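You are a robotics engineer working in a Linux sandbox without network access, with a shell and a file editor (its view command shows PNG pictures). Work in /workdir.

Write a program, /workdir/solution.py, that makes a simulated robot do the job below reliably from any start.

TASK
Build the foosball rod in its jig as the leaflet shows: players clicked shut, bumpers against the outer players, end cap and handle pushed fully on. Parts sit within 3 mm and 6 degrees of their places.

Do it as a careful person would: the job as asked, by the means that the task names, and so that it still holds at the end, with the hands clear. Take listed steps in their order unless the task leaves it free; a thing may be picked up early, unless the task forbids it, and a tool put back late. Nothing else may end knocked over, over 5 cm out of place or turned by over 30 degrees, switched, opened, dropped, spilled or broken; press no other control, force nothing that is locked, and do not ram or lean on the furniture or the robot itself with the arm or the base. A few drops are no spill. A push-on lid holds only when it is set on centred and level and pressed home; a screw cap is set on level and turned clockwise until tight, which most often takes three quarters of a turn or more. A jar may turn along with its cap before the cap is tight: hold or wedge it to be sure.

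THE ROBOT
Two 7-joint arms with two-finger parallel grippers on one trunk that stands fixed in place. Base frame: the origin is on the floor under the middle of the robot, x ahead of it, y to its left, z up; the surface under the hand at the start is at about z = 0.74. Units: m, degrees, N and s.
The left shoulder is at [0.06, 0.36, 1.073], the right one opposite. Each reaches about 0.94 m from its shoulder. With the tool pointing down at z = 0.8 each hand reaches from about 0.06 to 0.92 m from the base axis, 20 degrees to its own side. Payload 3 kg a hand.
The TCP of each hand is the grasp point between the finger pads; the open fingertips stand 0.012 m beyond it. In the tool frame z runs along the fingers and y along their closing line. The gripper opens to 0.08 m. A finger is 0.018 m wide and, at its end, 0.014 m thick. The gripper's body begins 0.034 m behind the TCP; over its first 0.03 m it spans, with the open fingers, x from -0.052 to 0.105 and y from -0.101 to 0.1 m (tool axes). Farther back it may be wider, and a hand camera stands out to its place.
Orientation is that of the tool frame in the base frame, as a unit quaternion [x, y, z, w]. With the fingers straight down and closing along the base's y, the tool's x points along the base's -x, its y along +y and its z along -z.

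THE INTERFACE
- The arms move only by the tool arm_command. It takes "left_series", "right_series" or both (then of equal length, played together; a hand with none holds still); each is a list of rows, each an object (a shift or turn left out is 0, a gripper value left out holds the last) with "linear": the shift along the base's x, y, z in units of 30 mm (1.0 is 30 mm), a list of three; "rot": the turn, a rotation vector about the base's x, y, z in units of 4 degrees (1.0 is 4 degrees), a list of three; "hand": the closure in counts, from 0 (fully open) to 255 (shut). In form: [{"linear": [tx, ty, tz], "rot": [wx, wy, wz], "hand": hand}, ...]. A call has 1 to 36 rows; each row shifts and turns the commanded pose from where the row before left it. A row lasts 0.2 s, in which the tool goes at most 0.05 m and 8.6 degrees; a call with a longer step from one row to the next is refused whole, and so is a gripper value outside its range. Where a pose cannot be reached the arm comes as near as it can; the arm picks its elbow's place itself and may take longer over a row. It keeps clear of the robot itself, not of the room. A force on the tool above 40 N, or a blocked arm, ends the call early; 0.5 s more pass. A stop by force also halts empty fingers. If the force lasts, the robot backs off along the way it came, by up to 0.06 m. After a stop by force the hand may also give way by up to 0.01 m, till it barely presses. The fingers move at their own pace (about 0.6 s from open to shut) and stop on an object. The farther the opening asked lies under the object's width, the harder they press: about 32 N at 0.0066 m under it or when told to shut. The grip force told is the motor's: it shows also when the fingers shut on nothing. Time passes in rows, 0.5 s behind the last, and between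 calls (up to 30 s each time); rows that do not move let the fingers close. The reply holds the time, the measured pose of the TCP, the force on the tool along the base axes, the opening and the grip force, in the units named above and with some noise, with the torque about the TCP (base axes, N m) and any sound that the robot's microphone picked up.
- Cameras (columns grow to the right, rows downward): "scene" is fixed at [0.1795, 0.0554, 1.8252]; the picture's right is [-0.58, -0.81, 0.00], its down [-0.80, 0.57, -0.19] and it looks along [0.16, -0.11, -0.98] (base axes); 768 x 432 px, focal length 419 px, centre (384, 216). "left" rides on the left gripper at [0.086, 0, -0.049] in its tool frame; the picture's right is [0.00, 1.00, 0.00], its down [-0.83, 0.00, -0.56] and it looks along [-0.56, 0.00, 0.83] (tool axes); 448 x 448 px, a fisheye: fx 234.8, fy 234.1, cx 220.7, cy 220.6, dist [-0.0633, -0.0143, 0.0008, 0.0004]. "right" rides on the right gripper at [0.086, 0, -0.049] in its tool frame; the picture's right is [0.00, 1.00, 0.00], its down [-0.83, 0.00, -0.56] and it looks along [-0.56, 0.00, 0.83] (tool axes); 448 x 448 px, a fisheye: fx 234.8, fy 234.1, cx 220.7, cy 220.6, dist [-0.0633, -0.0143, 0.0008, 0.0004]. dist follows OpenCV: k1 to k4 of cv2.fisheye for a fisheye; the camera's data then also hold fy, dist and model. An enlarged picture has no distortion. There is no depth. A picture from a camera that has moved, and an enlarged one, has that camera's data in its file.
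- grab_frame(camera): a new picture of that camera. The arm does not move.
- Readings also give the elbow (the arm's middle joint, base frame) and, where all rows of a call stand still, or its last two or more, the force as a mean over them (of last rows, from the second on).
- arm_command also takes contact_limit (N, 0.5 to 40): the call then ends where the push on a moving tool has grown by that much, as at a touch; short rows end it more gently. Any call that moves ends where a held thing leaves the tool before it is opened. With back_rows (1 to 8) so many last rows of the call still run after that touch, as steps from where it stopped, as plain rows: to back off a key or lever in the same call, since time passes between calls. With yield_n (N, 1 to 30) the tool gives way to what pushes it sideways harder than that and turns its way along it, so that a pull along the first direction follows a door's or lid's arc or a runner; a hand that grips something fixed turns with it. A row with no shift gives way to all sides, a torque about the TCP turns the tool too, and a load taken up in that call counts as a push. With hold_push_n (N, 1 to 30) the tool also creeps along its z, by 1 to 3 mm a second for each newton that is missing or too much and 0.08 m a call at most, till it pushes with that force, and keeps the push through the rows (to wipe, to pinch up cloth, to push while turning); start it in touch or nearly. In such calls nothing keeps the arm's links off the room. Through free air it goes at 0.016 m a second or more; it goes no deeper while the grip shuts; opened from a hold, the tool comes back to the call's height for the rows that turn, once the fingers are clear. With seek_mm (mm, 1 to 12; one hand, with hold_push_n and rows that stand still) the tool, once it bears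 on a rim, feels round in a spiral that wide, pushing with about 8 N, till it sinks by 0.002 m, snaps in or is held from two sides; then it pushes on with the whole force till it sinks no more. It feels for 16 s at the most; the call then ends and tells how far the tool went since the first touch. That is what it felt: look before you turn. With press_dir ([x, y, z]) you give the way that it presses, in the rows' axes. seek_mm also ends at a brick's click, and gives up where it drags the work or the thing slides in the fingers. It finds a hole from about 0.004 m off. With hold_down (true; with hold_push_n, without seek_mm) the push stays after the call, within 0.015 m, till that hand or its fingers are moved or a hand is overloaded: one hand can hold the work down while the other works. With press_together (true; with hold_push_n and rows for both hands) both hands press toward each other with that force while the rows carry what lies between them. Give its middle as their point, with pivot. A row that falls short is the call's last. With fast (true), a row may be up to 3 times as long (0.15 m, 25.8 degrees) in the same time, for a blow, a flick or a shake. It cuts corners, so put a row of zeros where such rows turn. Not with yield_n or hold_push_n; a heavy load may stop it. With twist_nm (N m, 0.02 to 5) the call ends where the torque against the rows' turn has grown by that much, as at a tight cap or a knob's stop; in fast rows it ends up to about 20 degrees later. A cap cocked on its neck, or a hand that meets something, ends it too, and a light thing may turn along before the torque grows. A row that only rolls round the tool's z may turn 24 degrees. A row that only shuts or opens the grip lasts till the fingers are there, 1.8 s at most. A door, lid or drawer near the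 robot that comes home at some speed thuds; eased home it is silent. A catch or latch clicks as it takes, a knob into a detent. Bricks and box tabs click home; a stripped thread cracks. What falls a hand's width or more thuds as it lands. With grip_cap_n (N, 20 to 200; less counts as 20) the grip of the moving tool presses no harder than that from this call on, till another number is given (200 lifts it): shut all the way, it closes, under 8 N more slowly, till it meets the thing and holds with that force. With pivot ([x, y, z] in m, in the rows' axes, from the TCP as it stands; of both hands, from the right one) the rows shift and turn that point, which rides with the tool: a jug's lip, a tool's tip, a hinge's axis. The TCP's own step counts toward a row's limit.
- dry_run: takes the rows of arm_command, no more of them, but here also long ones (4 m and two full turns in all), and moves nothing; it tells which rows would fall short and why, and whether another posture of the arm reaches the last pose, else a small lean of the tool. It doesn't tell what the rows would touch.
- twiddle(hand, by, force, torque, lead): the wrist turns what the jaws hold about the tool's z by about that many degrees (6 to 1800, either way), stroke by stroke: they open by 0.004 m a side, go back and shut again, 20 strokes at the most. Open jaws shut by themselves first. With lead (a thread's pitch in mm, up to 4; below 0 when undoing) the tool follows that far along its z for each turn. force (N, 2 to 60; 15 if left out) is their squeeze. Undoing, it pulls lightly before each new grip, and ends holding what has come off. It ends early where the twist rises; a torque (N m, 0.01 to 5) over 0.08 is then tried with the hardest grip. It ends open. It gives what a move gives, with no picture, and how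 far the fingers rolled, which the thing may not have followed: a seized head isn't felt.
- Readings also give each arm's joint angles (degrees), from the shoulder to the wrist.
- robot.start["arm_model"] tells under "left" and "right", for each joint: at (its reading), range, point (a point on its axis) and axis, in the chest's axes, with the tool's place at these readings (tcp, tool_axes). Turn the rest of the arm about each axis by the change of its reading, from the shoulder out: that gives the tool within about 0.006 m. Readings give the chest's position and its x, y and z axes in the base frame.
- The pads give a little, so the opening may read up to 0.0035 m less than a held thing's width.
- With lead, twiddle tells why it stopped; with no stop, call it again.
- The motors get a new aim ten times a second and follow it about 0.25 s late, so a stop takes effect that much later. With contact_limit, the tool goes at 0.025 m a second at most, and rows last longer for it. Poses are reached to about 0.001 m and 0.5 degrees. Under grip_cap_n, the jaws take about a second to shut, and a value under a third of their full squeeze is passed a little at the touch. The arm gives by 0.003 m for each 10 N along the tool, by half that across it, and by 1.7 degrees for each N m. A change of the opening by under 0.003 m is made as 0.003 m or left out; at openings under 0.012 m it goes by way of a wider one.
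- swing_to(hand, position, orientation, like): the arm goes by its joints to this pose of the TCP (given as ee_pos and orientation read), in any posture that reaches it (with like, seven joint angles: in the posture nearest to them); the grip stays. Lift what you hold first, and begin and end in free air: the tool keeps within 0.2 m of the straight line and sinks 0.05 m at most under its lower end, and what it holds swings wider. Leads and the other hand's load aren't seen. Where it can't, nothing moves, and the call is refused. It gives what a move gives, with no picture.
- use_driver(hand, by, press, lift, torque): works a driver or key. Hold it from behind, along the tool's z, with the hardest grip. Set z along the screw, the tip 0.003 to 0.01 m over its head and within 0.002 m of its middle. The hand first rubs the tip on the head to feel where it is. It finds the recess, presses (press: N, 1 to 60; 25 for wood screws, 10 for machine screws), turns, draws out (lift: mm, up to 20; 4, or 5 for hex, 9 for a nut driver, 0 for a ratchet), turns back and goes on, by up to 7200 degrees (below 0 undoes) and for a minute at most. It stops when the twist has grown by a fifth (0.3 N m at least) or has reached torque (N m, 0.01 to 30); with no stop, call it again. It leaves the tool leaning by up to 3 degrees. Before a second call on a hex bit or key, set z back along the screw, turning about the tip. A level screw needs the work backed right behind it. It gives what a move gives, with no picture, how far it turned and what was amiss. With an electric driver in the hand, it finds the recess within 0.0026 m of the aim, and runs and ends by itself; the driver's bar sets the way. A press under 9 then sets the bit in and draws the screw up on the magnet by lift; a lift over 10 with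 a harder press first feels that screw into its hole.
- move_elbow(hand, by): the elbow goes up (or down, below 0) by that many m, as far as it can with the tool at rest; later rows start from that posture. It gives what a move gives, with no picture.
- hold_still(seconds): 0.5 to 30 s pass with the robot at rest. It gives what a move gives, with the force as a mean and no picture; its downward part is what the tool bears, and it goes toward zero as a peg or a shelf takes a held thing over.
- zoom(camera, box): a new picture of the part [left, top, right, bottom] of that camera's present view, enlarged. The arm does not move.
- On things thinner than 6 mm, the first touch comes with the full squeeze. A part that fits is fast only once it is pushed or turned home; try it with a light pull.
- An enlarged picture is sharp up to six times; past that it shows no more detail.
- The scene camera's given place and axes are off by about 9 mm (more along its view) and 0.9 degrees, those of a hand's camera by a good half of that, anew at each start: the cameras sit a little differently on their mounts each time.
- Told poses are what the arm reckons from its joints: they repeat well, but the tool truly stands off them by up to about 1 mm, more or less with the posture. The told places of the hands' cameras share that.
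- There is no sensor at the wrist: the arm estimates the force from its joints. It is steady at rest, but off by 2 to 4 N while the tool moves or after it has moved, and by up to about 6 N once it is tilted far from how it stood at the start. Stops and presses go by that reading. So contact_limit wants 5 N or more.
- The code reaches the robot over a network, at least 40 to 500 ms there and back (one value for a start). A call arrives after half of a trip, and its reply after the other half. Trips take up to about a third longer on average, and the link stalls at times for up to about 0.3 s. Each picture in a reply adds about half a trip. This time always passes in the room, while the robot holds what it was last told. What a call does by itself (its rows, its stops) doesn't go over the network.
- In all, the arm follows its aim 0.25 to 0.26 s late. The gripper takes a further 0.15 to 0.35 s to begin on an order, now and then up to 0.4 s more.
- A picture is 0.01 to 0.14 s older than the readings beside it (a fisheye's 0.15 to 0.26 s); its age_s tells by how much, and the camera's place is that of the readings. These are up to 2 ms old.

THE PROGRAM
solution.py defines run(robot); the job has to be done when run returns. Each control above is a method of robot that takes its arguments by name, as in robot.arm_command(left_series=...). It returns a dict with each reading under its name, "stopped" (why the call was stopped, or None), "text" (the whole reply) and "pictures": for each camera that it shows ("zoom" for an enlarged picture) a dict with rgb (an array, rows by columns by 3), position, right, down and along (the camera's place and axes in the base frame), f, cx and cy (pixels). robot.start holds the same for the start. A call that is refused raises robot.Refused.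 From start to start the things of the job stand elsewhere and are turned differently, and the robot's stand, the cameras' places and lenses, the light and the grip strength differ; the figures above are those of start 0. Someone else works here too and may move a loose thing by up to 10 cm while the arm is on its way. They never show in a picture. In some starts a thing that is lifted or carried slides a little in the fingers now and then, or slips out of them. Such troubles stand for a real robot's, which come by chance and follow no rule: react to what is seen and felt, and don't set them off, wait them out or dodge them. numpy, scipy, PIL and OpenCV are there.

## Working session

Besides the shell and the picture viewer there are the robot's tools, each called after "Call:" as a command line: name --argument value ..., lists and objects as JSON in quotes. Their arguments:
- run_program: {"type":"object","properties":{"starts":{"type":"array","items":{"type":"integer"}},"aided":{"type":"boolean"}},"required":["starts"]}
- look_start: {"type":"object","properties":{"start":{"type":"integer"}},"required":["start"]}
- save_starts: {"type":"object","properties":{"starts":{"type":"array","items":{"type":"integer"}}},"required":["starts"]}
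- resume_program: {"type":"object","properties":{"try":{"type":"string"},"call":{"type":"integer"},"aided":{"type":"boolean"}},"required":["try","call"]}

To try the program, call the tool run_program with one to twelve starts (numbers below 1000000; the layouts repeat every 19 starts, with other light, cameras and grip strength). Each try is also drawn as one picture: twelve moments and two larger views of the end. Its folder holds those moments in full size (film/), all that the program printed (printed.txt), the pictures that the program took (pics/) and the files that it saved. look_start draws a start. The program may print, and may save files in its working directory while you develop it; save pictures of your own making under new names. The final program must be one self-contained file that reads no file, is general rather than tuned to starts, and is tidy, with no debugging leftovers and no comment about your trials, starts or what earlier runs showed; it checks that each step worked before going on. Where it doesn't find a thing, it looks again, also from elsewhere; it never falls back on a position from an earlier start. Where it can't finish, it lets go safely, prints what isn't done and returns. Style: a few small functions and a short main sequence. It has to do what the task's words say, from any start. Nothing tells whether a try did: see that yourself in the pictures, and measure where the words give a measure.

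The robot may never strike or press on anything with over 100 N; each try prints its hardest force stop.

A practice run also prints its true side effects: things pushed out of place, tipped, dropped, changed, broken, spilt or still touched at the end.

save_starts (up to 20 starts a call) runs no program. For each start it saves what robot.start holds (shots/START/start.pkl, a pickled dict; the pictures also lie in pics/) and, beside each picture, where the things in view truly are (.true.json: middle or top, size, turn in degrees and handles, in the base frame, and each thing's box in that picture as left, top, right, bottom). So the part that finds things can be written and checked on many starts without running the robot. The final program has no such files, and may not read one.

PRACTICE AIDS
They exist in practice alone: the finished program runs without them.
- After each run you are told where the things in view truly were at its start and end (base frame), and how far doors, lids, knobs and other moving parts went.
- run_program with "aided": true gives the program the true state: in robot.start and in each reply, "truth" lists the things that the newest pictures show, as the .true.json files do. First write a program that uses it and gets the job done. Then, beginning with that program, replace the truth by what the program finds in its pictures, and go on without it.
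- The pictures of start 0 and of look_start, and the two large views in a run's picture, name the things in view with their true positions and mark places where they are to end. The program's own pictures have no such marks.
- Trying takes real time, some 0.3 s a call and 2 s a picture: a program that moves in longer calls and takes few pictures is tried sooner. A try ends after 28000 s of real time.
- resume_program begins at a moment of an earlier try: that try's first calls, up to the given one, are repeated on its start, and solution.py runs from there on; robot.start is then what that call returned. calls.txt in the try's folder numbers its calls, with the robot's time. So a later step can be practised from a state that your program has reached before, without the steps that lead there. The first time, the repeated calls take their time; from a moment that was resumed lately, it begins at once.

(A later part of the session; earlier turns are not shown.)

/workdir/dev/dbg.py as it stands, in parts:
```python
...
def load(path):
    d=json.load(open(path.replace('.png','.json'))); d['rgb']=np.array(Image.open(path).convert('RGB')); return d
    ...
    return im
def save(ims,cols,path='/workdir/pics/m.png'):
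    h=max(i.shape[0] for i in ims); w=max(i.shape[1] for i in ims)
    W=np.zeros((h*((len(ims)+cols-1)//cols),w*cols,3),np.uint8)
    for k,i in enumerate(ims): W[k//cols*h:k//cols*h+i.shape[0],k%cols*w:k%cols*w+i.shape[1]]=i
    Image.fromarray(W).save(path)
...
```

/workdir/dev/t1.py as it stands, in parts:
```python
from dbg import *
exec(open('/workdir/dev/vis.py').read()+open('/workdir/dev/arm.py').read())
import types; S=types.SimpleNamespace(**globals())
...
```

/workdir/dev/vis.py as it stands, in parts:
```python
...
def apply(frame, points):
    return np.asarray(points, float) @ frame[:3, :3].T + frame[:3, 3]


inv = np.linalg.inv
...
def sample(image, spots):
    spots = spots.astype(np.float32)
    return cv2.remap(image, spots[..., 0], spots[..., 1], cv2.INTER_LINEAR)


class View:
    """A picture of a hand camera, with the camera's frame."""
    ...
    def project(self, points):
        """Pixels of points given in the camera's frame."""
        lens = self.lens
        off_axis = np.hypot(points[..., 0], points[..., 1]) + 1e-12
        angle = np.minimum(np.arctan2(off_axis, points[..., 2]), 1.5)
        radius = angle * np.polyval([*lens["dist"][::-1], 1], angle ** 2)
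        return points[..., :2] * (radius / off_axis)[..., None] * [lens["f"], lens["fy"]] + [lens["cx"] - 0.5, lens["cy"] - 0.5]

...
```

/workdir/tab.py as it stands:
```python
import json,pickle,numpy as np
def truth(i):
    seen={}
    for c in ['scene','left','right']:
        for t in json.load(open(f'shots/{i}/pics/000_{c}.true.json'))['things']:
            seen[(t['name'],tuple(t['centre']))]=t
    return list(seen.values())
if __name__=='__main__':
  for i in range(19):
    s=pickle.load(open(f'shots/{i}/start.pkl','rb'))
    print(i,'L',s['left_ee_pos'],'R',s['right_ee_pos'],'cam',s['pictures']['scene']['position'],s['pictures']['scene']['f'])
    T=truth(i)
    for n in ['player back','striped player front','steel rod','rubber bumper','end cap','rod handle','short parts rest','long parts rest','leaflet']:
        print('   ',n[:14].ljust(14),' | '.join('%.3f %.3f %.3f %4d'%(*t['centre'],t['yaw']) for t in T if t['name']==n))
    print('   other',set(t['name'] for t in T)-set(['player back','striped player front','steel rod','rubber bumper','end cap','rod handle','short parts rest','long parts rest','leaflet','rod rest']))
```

Call:
run_program --starts '[29,30,31,32,33,34,35,36,37]' --aided true

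```text
start 29: the program ran to its end; ended at 63 s after 39 calls; force stops 0; side effects: none; picture: runs/023_start29/film.png
truly, at the start (base frame, m): player back middle [0.314, 0.089, 0.748], turned -51.0 degrees; player back middle [0.582, 0.336, 0.748], turned 123.0 degrees; player back middle [0.595, 0.161, 0.748], turned -18.0 degrees; steel rod middle [0.623, -0.18, 0.768], turned 4.0 degrees; rubber bumper middle [0.463, 0.176, 0.757], turned 83.0 degrees; rubber bumper middle [0.486, -0.327, 0.757], turned 5.0 degrees; end cap middle [0.473, 0.262, 0.756], turned -97.0 degrees; striped player front middle [0.328, -0.242, 0.745], turned -164.0 degrees; striped player front middle [0.331, -0.404, 0.745], turned 96.0 degrees; striped player front middle [0.365, -0.54, 0.745], turned -49.0 degrees; rod handle middle [0.496, -0.429, 0.76], turned 97.0 degrees; short parts rest middle [0.468, 0.22, 0.744], turned -97.0 degrees; rod rest middle [0.623, -0.18, 0.754], turned -86.0 degrees; long parts rest middle [0.493, -0.397, 0.744], turned -85.0 degrees; leaflet middle [0.793, -0.03, 0.873], turned -89.0 degrees
truly, at the end (base frame, m): player back middle [0.314, 0.089, 0.748], turned -51.0 degrees; player back middle [0.582, 0.336, 0.748], turned 123.0 degrees; player back middle [0.595, 0.161, 0.748], turned -18.0 degrees; steel rod middle [0.623, -0.18, 0.768], turned 4.0 degrees; rubber bumper middle [0.463, 0.176, 0.757], turned 83.0 degrees; rubber bumper middle [0.486, -0.327, 0.757], turned 5.0 degrees; end cap middle [0.473, 0.262, 0.756], turned -97.0 degrees; striped player front middle [0.328, -0.242, 0.745], turned -164.0 degrees; striped player front middle [0.331, -0.404, 0.745], turned 96.0 degrees; striped player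 front middle [0.365, -0.54, 0.745], turned -49.0 degrees; rod handle middle [0.496, -0.429, 0.76], turned 97.0 degrees; short parts rest middle [0.468, 0.22, 0.744], turned -97.0 degrees; long parts rest middle [0.493, -0.397, 0.744], turned -85.0 degrees
left [ 0.4605 -0.0997  0.0063] 0.86
right [ 0.4599 -0.0996  0.1003] 0.85

start 30: the program ran to its end; ended at 47 s after 39 calls; force stops 0; side effects: none; picture: runs/023_start30/film.png
truly, at the start (base frame, m): player back middle [0.386, -0.246, 0.748], turned 40.0 degrees; player back middle [0.381, -0.074, 0.748], turned 4.0 degrees; player back middle [0.649, 0.119, 0.748], turned 134.0 degrees; steel rod middle [0.66, -0.206, 0.768], turned 4.0 degrees; rubber bumper middle [0.504, 0.119, 0.757], turned 109.0 degrees; rubber bumper middle [0.552, -0.434, 0.757], turned -6.0 degrees; end cap middle [0.475, 0.201, 0.756], turned -71.0 degrees; striped player front middle [0.44, -0.47, 0.745], turned -131.0 degrees; striped player front middle [0.399, -0.652, 0.745], turned -107.0 degrees; striped player front middle [0.77, -0.448, 0.745], turned -93.0 degrees; rod handle middle [0.542, -0.536, 0.76], turned 85.0 degrees; short parts rest middle [0.489, 0.161, 0.744], turned -71.0 degrees; long parts rest middle [0.546, -0.504, 0.744], turned -96.0 degrees; rod rest middle [0.661, -0.206, 0.754], turned -86.0 degrees
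truly, at the end (base frame, m): player back middle [0.386, -0.246, 0.748], turned 40.0 degrees; player back middle [0.381, -0.074, 0.748], turned 4.0 degrees; player back middle [0.649, 0.119, 0.748], turned 134.0 degrees; steel rod middle [0.66, -0.206, 0.768], turned 4.0 degrees; rubber bumper middle [0.504, 0.119, 0.757], turned 109.0 degrees; rubber bumper middle [0.552, -0.434, 0.757], turned -6.0 degrees; end cap middle [0.475, 0.201, 0.756], turned -71.0 degrees; striped player front middle [0.44, -0.47, 0.745], turned -131.0 degrees; striped player front middle [0.399, -0.652, 0.745], turned -107.0 degrees; striped player front middle [0.77, -0.448, 0.745], turned -93.0 degrees; rod handle middle [0.542, -0.536, 0.76], turned 85.0 degrees; short parts rest middle [0.489, 0.161, 0.744], turned -71.0 degrees; long parts rest middle [0.546, -0.504, 0.744], turned -96.0 degrees
left [ 0.5104 -0.198  -0.3333] 0.84
right [ 0.5101 -0.2007 -0.2168] 0.72

start 31: the program ran to its end; ended at 48 s after 39 calls; force stops 0; side effects: none; picture: runs/023_start31/film.png
truly, at the start (base frame, m): player back middle [0.352, 0.152, 0.748], turned 31.0 degrees; player back middle [0.44, 0.152, 0.748], turned 164.0 degrees; player back middle [0.477, 0.3, 0.748], turned -34.0 degrees; steel rod middle [0.587, -0.181, 0.768], turned -2.0 degrees; rubber bumper middle [0.507, 0.085, 0.757], turned 93.0 degrees; rubber bumper middle [0.477, -0.446, 0.757], turned -4.0 degrees; end cap middle [0.502, 0.172, 0.756], turned -87.0 degrees; striped player front middle [0.683, -0.455, 0.745], turned -38.0 degrees; striped player front middle [0.34, -0.367, 0.745], turned 64.0 degrees; striped player front middle [0.349, -0.523, 0.745], turned -157.0 degrees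; rod handle middle [0.471, -0.548, 0.76], turned 87.0 degrees; rod rest middle [0.587, -0.181, 0.754], turned -92.0 degrees; short parts rest middle [0.505, 0.13, 0.744], turned -87.0 degrees; long parts rest middle [0.473, -0.516, 0.744], turned -94.0 degrees; leaflet middle [0.801, -0.151, 0.873], turned -110.0 degrees
truly, at the end (base frame, m): player back middle [0.352, 0.152, 0.748], turned 31.0 degrees; player back middle [0.44, 0.152, 0.748], turned 164.0 degrees; player back middle [0.477, 0.3, 0.748], turned -34.0 degrees; steel rod middle [0.587, -0.181, 0.768], turned -2.0 degrees; rubber bumper middle [0.507, 0.085, 0.757], turned 93.0 degrees; rubber bumper middle [0.477, -0.446, 0.757], turned -4.0 degrees; end cap middle [0.502, 0.172, 0.756], turned -87.0 degrees; striped player front middle [0.683, -0.455, 0.745], turned -38.0 degrees; striped player front middle [0.34, -0.367, 0.745], turned 64.0 degrees; striped player front middle [0.349, -0.523, 0.745], turned -157.0 degrees; rod handle middle [0.471, -0.548, 0.76], turned 87.0 degrees; long parts rest middle [0.473, -0.516, 0.744], turned -94.0 degrees; short parts rest middle [0.505, 0.13, 0.744], turned -87.0 degrees
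left [ 0.4578 -0.1502 -0.0864] 0.75
right [ 0.4579 -0.1504  0.1888] 0.8

start 32: the program ran to its end; ended at 56 s after 39 calls; force stops 0; side effects: none; picture: runs/023_start32/film.png
truly, at the start (base frame, m): player back middle [0.512, 0.432, 0.748], turned -146.0 degrees; player back middle [0.479, 0.108, 0.748], turned 12.0 degrees; player back middle [0.495, 0.271, 0.748], turned -145.0 degrees; steel rod middle [0.766, -0.041, 0.768], turned -6.0 degrees; rubber bumper middle [0.622, 0.242, 0.757], turned 91.0 degrees; rubber bumper middle [0.529, -0.338, 0.757], turned 23.0 degrees; end cap middle [0.62, 0.329, 0.756], turned -89.0 degrees; striped player front middle [0.466, -0.358, 0.745], turned 5.0 degrees; striped player front middle [0.494, -0.127, 0.745], turned -175.0 degrees; striped player front middle [0.678, -0.399, 0.745], turned -157.0 degrees; rod handle middle [0.571, -0.431, 0.76], turned 115.0 degrees; short parts rest middle [0.621, 0.287, 0.744], turned -89.0 degrees; rod rest middle [0.767, -0.041, 0.754], turned -96.0 degrees; long parts rest middle [0.558, -0.401, 0.744], turned -67.0 degrees
truly, at the end (base frame, m): player back middle [0.512, 0.432, 0.748], turned -146.0 degrees; player back middle [0.479, 0.108, 0.748], turned 12.0 degrees; player back middle [0.495, 0.271, 0.748], turned -145.0 degrees; steel rod middle [0.766, -0.041, 0.768], turned -6.0 degrees; rubber bumper middle [0.622, 0.242, 0.757], turned 91.0 degrees; rubber bumper middle [0.529, -0.338, 0.757], turned 23.0 degrees; end cap middle [0.62, 0.329, 0.756], turned -89.0 degrees; striped player front middle [0.466, -0.358, 0.745], turned 5.0 degrees; striped player front middle [0.494, -0.127, 0.745], turned -175.0 degrees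; striped player front middle [0.678, -0.399, 0.745], turned -157.0 degrees; rod handle middle [0.571, -0.431, 0.76], turned 115.0 degrees; long parts rest middle [0.558, -0.401, 0.744], turned -67.0 degrees; short parts rest middle [0.621, 0.287, 0.744], turned -89.0 degrees
left [ 0.6094 -0.0505  0.0601] 0.78
right [ 0.6093 -0.0491  0.195 ] 0.85

start 33: the program ran to its end; ended at 50 s after 39 calls; force stops 0; side effects: none; picture: runs/023_start33/film.png
truly, at the start (base frame, m): player back middle [0.558, 0.305, 0.748], turned 13.0 degrees; player back middle [0.739, 0.17, 0.748], turned 101.0 degrees; player back middle [0.411, -0.1, 0.748], turned 32.0 degrees; steel rod middle [0.728, -0.1, 0.768], turned 2.0 degrees; rubber bumper middle [0.514, 0.105, 0.757], turned 72.0 degrees; rubber bumper middle [0.609, -0.412, 0.757], turned -3.0 degrees; end cap middle [0.54, 0.188, 0.756], turned -108.0 degrees; striped player front middle [0.451, -0.434, 0.745], turned 71.0 degrees; striped player front middle [0.726, -0.439, 0.745], turned -24.0 degrees; striped player front middle [0.466, -0.598, 0.745], turned 137.0 degrees; rod handle middle [0.605, -0.514, 0.76], turned 88.0 degrees; long parts rest middle [0.606, -0.482, 0.744], turned -93.0 degrees; short parts rest middle [0.528, 0.148, 0.744], turned -108.0 degrees; rod rest middle [0.729, -0.1, 0.754], turned -88.0 degrees
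truly, at the end (base frame, m): player back middle [0.558, 0.305, 0.748], turned 13.0 degrees; player back middle [0.739, 0.17, 0.748], turned 101.0 degrees; player back middle [0.411, -0.1, 0.748], turned 32.0 degrees; steel rod middle [0.728, -0.1, 0.768], turned 2.0 degrees; rubber bumper middle [0.514, 0.105, 0.757], turned 72.0 degrees; rubber bumper middle [0.609, -0.412, 0.757], turned -3.0 degrees; end cap middle [0.54, 0.188, 0.756], turned -108.0 degrees; striped player front middle [0.451, -0.434, 0.745], turned 71.0 degrees; striped player front middle [0.726, -0.439, 0.745], turned -24.0 degrees; striped player front middle [0.466, -0.598, 0.745], turned 137.0 degrees; rod handle middle [0.605, -0.514, 0.76], turned 88.0 degrees; long parts rest middle [0.606, -0.482, 0.744], turned -93.0 degrees; short parts rest middle [0.528, 0.148, 0.744], turned -108.0 degrees
left [ 0.56   -0.151   0.0247] 0.72
right [ 0.5602 -0.1502  0.044 ] 0.76

start 34: the program ran to its end; ended at 71 s after 39 calls; force stops 0; side effects: none; picture: runs/023_start34/film.png
truly, at the start (base frame, m): player back middle [0.318, -0.138, 0.748], turned 153.0 degrees; player back middle [0.342, 0.073, 0.748], turned 45.0 degrees; player back middle [0.603, 0.208, 0.748], turned -50.0 degrees; steel rod middle [0.577, -0.085, 0.768], turned 1.0 degrees; rubber bumper middle [0.435, 0.096, 0.757], turned 87.0 degrees; rubber bumper middle [0.483, -0.435, 0.757], turned 3.0 degrees; end cap middle [0.44, 0.183, 0.756], turned -93.0 degrees; striped player front middle [0.317, -0.262, 0.745], turned -144.0 degrees; striped player front middle [0.452, -0.682, 0.745], turned -35.0 degrees; striped player front middle [0.603, -0.52, 0.745], turned 85.0 degrees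; rod handle middle [0.49, -0.537, 0.76], turned 95.0 degrees; leaflet middle [0.782, -0.129, 0.873], turned -76.0 degrees; rod rest middle [0.578, -0.085, 0.754], turned -89.0 degrees; long parts rest middle [0.488, -0.505, 0.744], turned -87.0 degrees; short parts rest middle [0.438, 0.141, 0.744], turned -93.0 degrees
truly, at the end (base frame, m): player back middle [0.318, -0.138, 0.748], turned 153.0 degrees; player back middle [0.342, 0.073, 0.748], turned 45.0 degrees; player back middle [0.603, 0.208, 0.748], turned -50.0 degrees; steel rod middle [0.577, -0.085, 0.768], turned 1.0 degrees; rubber bumper middle [0.435, 0.096, 0.757], turned 87.0 degrees; rubber bumper middle [0.483, -0.435, 0.757], turned 3.0 degrees; end cap middle [0.44, 0.183, 0.756], turned -93.0 degrees; striped player front middle [0.317, -0.262, 0.745], turned -144.0 degrees; striped player front middle [0.452, -0.682, 0.745], turned -35.0 degrees; striped player front middle [0.603, -0.52, 0.745], turned 85.0 degrees; rod handle middle [0.49, -0.537, 0.76], turned 95.0 degrees; long parts rest middle [0.488, -0.505, 0.744], turned -87.0 degrees; short parts rest middle [0.438, 0.141, 0.744], turned -93.0 degrees
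left [ 0.4599 -0.2001  0.1578] 0.82
right [ 0.4604 -0.2002  0.0176] 0.79

start 35: the program ran to its end; ended at 62 s after 39 calls; force stops 0; side effects: none; picture: runs/023_start35/film.png
truly, at the start (base frame, m): player back middle [0.423, 0.072, 0.748], turned 109.0 degrees; player back middle [0.717, 0.162, 0.748], turned 115.0 degrees; player back middle [0.488, 0.321, 0.748], turned -77.0 degrees; steel rod middle [0.703, -0.185, 0.768], turned -2.0 degrees; rubber bumper middle [0.539, 0.088, 0.757], turned 101.0 degrees; rubber bumper middle [0.597, -0.414, 0.757], turned -1.0 degrees; end cap middle [0.523, 0.173, 0.756], turned -79.0 degrees; striped player front middle [0.412, -0.224, 0.745], turned 50.0 degrees; striped player front middle [0.479, -0.407, 0.745], turned -84.0 degrees; striped player front middle [0.462, -0.561, 0.745], turned -1.0 degrees; rod handle middle [0.596, -0.517, 0.76], turned 90.0 degrees; short parts rest middle [0.531, 0.132, 0.744], turned -79.0 degrees; rod rest middle [0.704, -0.185, 0.754], turned -92.0 degrees; long parts rest middle [0.596, -0.484, 0.744], turned -91.0 degrees
truly, at the end (base frame, m): player back middle [0.423, 0.072, 0.748], turned 109.0 degrees; player back middle [0.717, 0.162, 0.748], turned 115.0 degrees; player back middle [0.488, 0.321, 0.748], turned -77.0 degrees; steel rod middle [0.703, -0.185, 0.768], turned -2.0 degrees; rubber bumper middle [0.539, 0.088, 0.757], turned 101.0 degrees; rubber bumper middle [0.597, -0.414, 0.757], turned -1.0 degrees; end cap middle [0.523, 0.173, 0.756], turned -79.0 degrees; striped player front middle [0.412, -0.224, 0.745], turned 50.0 degrees; striped player front middle [0.479, -0.407, 0.745], turned -84.0 degrees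; striped player front middle [0.462, -0.561, 0.745], turned -1.0 degrees; rod handle middle [0.596, -0.517, 0.76], turned 90.0 degrees; long parts rest middle [0.596, -0.484, 0.744], turned -91.0 degrees; short parts rest middle [0.531, 0.132, 0.744], turned -79.0 degrees
left [ 0.5593 -0.1505  0.0137] 0.84
right [ 0.5599 -0.1503  0.1478] 0.84

start 36: the program ran to its end; ended at 48 s after 39 calls; force stops 0; side effects: none; picture: runs/023_start36/film.png
truly, at the start (base frame, m): player back middle [0.436, -0.016, 0.748], turned 45.0 degrees; player back middle [0.442, 0.297, 0.748], turned 60.0 degrees; player back middle [0.506, 0.119, 0.748], turned -116.0 degrees; steel rod middle [0.68, -0.188, 0.768], turned 0.0 degrees; rubber bumper middle [0.624, 0.132, 0.757], turned 96.0 degrees; rubber bumper middle [0.605, -0.409, 0.757], turned 5.0 degrees; end cap middle [0.615, 0.218, 0.756], turned -84.0 degrees; striped player front middle [0.427, -0.294, 0.745], turned 81.0 degrees; striped player front middle [0.45, -0.396, 0.745], turned -47.0 degrees; striped player front middle [0.516, -0.538, 0.745], turned -29.0 degrees; rod handle middle [0.615, -0.511, 0.76], turned 97.0 degrees; short parts rest middle [0.62, 0.177, 0.744], turned -84.0 degrees; long parts rest middle [0.612, -0.479, 0.744], turned -85.0 degrees; rod rest middle [0.681, -0.188, 0.754], turned -90.0 degrees; leaflet middle [0.917, -0.22, 0.873], turned -96.0 degrees
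truly, at the end (base frame, m): player back middle [0.436, -0.016, 0.748], turned 45.0 degrees; player back middle [0.442, 0.297, 0.748], turned 60.0 degrees; player back middle [0.506, 0.119, 0.748], turned -116.0 degrees; steel rod middle [0.68, -0.188, 0.768], turned 0.0 degrees; rubber bumper middle [0.624, 0.132, 0.757], turned 96.0 degrees; rubber bumper middle [0.605, -0.409, 0.757], turned 5.0 degrees; end cap middle [0.615, 0.218, 0.756], turned -84.0 degrees; striped player front middle [0.427, -0.294, 0.745], turned 81.0 degrees; striped player front middle [0.45, -0.396, 0.745], turned -47.0 degrees; striped player front middle [0.516, -0.538, 0.745], turned -29.0 degrees; rod handle middle [0.615, -0.511, 0.76], turned 97.0 degrees; long parts rest middle [0.612, -0.479, 0.744], turned -85.0 degrees; short parts rest middle [0.62, 0.177, 0.744], turned -84.0 degrees
left [ 0.5588 -0.1506 -0.5151] 0.83
right [ 0.5602 -0.1495  0.0932] 0.81

start 37: the program ran to its end; ended at 63 s after 39 calls; force stops 0; side effects: none; picture: runs/023_start37/film.png
truly, at the start (base frame, m): player back middle [0.442, 0.089, 0.748], turned 52.0 degrees; player back middle [0.59, 0.313, 0.748], turned -47.0 degrees; player back middle [0.783, 0.215, 0.748], turned 153.0 degrees; steel rod middle [0.747, -0.087, 0.768], turned -5.0 degrees; rubber bumper middle [0.564, 0.09, 0.757], turned 65.0 degrees; rubber bumper middle [0.589, -0.394, 0.757], turned 12.0 degrees; end cap middle [0.601, 0.168, 0.756], turned -115.0 degrees; striped player front middle [0.496, -0.323, 0.745], turned 174.0 degrees; striped player front middle [0.494, -0.54, 0.745], turned 139.0 degrees; striped player front middle [0.486, -0.169, 0.745], turned -11.0 degrees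; rod handle middle [0.611, -0.494, 0.76], turned 103.0 degrees; short parts rest middle [0.583, 0.13, 0.744], turned -115.0 degrees; long parts rest middle [0.605, -0.463, 0.744], turned -78.0 degrees; rod rest middle [0.747, -0.087, 0.754], turned -95.0 degrees
truly, at the end (base frame, m): player back middle [0.442, 0.089, 0.748], turned 52.0 degrees; player back middle [0.59, 0.313, 0.748], turned -47.0 degrees; player back middle [0.783, 0.215, 0.748], turned 153.0 degrees; steel rod middle [0.747, -0.087, 0.768], turned -5.0 degrees; rubber bumper middle [0.564, 0.09, 0.757], turned 65.0 degrees; rubber bumper middle [0.589, -0.394, 0.757], turned 12.0 degrees; end cap middle [0.601, 0.168, 0.756], turned -115.0 degrees; striped player front middle [0.496, -0.323, 0.745], turned 174.0 degrees; striped player front middle [0.494, -0.54, 0.745], turned 139.0 degrees; striped player front middle [0.486, -0.169, 0.745], turned -11.0 degrees; rod handle middle [0.611, -0.494, 0.76], turned 103.0 degrees; long parts rest middle [0.605, -0.463, 0.744], turned -78.0 degrees; short parts rest middle [0.583, 0.13, 0.744], turned -115.0 degrees
short left 0.0 0.2 None (np.float64(28.307491047226975), np.float64(6.7004911582274795))
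left [ 0.6109 -0.15    0.0286] 0.83
right [ 0.61   -0.1494 -0.0954] 0.84
```

```bash
cd /workdir && cat > dev/data.py <<'EOF'
import sys; sys.path.insert(0,'/workdir/dev'); sys.path.insert(0,'/workdir')
from dbg import *
import tab
def survey(s):
    d=pickle.load(open(glob.glob(f'/workdir/runs/02[23]_start{s}/survey.pkl')[0],'rb'))
    seen={}
    import os; os.chdir('/workdir')
    for t in sum(d['truth'],[])+tab.truth(s%19): seen.setdefault((t['name'],tuple(np.round(t['centre'][:2],2))),t)
    T=[]
    for t in seen.values():
        if not any(u['name']==t['name'] and np.hypot(*np.subtract(u['centre'],t['centre'])[:2])<0.01 for u in T): T.append(t)
    d['truth']=T
    return d
EOF
python3 - <<'EOF'
import sys; sys.path.insert(0,'dev')
from data import *
ims=[]
for s in (22,20,27,31):
    d=survey(s)
    L,R=d['left'][2],d['right'][2]
    ims+=[p['rgb'][::-1,::-1] for p in (L[6],L[7],R[7],R[6])]
save(ims,4)
for s in range(19,38):
    d=survey(s); j=d['left'][0][:2,3]
    print(s,j.round(3),[(np.round(np.subtract(t['centre'][:2],j),3),t['yaw']) for t in d['truth'] if t['name']=='leaflet'], set(t['name'] for t in d['truth'])-set(['player back','striped player front','steel rod','rubber bumper','end cap','rod handle','short parts rest','long parts rest','leaflet','rod rest']))
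EOF
```

```text
19 [ 0.509 -0.15 ] [(array([0.294, 0.06 ]), -97.0)] {'lid'}
20 [0.51  0.001] [(array([ 0.283, -0.063]), -88.0)] set()
21 [ 0.459 -0.2  ] [(array([ 0.341, -0.02 ]), -90.0)] set()
22 [ 0.459 -0.079] [(array([0.342, 0.009]), -87.0)] set()
23 [ 0.509 -0.05 ] [(array([ 0.318, -0.079]), -76.0)] set()
24 [ 0.609 -0.101] [(array([ 0.306, -0.032]), -97.0)] set()
25 [ 0.41 -0.15] [(array([0.281, 0.101]), -87.0)] set()
26 [0.51  0.001] [(array([ 0.296, -0.102]), -88.0)] set()
27 [ 0.409 -0.   ] [(array([0.289, 0.032]), -94.0)] {'pencil'}
28 [ 0.459 -0.151] [(array([ 0.334, -0.101]), -103.0)] {'lid'}
29 [ 0.461 -0.1  ] [(array([0.332, 0.07 ]), -89.0)] {'lid'}
30 [ 0.51  -0.198] [(array([0.349, 0.105]), -101.0)] set()
31 [ 0.458 -0.15 ] [(array([ 0.343, -0.001]), -110.0)] {'lid'}
32 [ 0.609 -0.05 ] [(array([ 0.369, -0.005]), -90.0)] set()
33 [ 0.56  -0.151] [(array([ 0.357, -0.037]), -88.0)] set()
34 [ 0.46 -0.2 ] [(array([0.322, 0.071]), -76.0)] set()
35 [ 0.559 -0.151] [(array([ 0.36 , -0.023]), -88.0)] set()
36 [ 0.559 -0.151] [(array([ 0.358, -0.069]), -96.0)] set()
37 [ 0.611 -0.15 ] [(array([ 0.331, -0.031]), -93.0)] set()
```

View /workdir/pics/m.png

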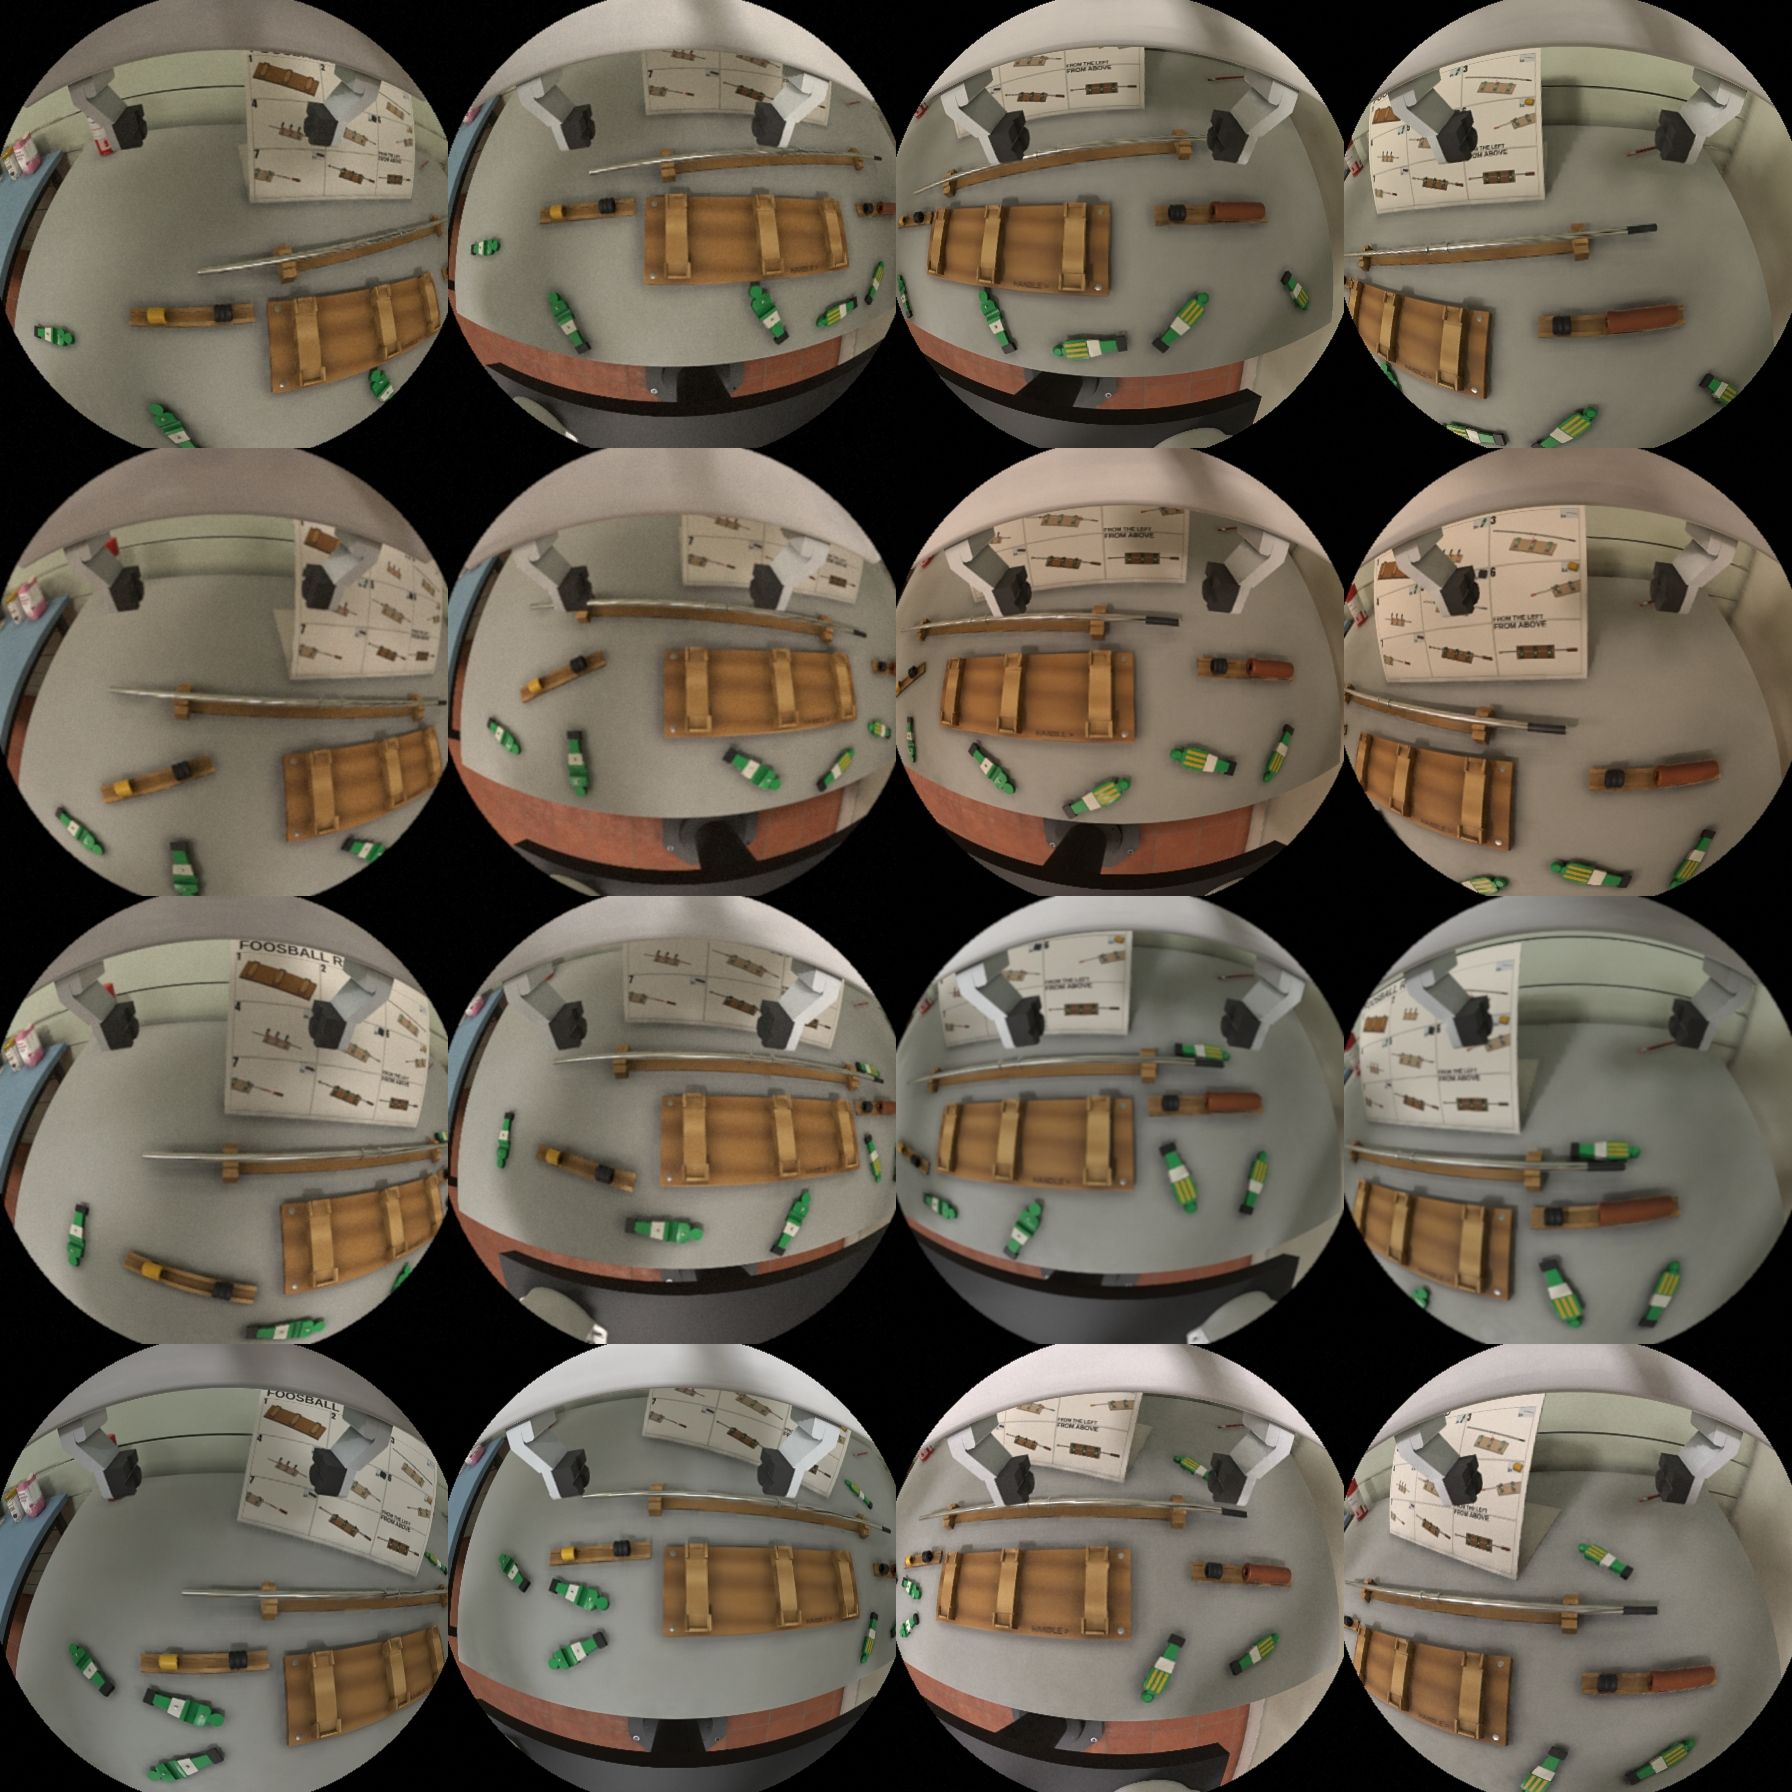

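```bash
cd /workdir
python3 - <<'EOF'
import sys; sys.path.insert(0,'dev')
from data import *
import vis as S
ims=[]
for s in (19,32):
    d=survey(s); j=d['left'][0]
    g=np.moveaxis(np.mgrid[0.5:-0.3:-0.001,0.8:-0.9:-0.001,0:1][...,0],0,-1)+j[:3,3]
    acc=0;W=0
    for side in ('left','right'):
        for p in d[side][2][7:]:
            v=S.View(p,d[side][1]); c=S.apply(S.inv(v.frame),g); u=v.project(c)
            w=S.sample(v.clear,u)*(u[...,1]<370)/np.linalg.norm(c,axis=2)**30
            acc=acc+w[...,None]*S.sample(v.rgb,u); W=W+w
    im=(acc/(W[...,None]+1e-9)).astype('u1').copy()
    for k in range(0,1700,100): cv2.line(im,(k,0),(k,12),(255,0,255))
    for k in range(0,800,100): cv2.line(im,(0,k),(12,k),(255,0,255))
    ims.append(im[100:])
save(ims,1)
EOF
```

```text
(no output)
```

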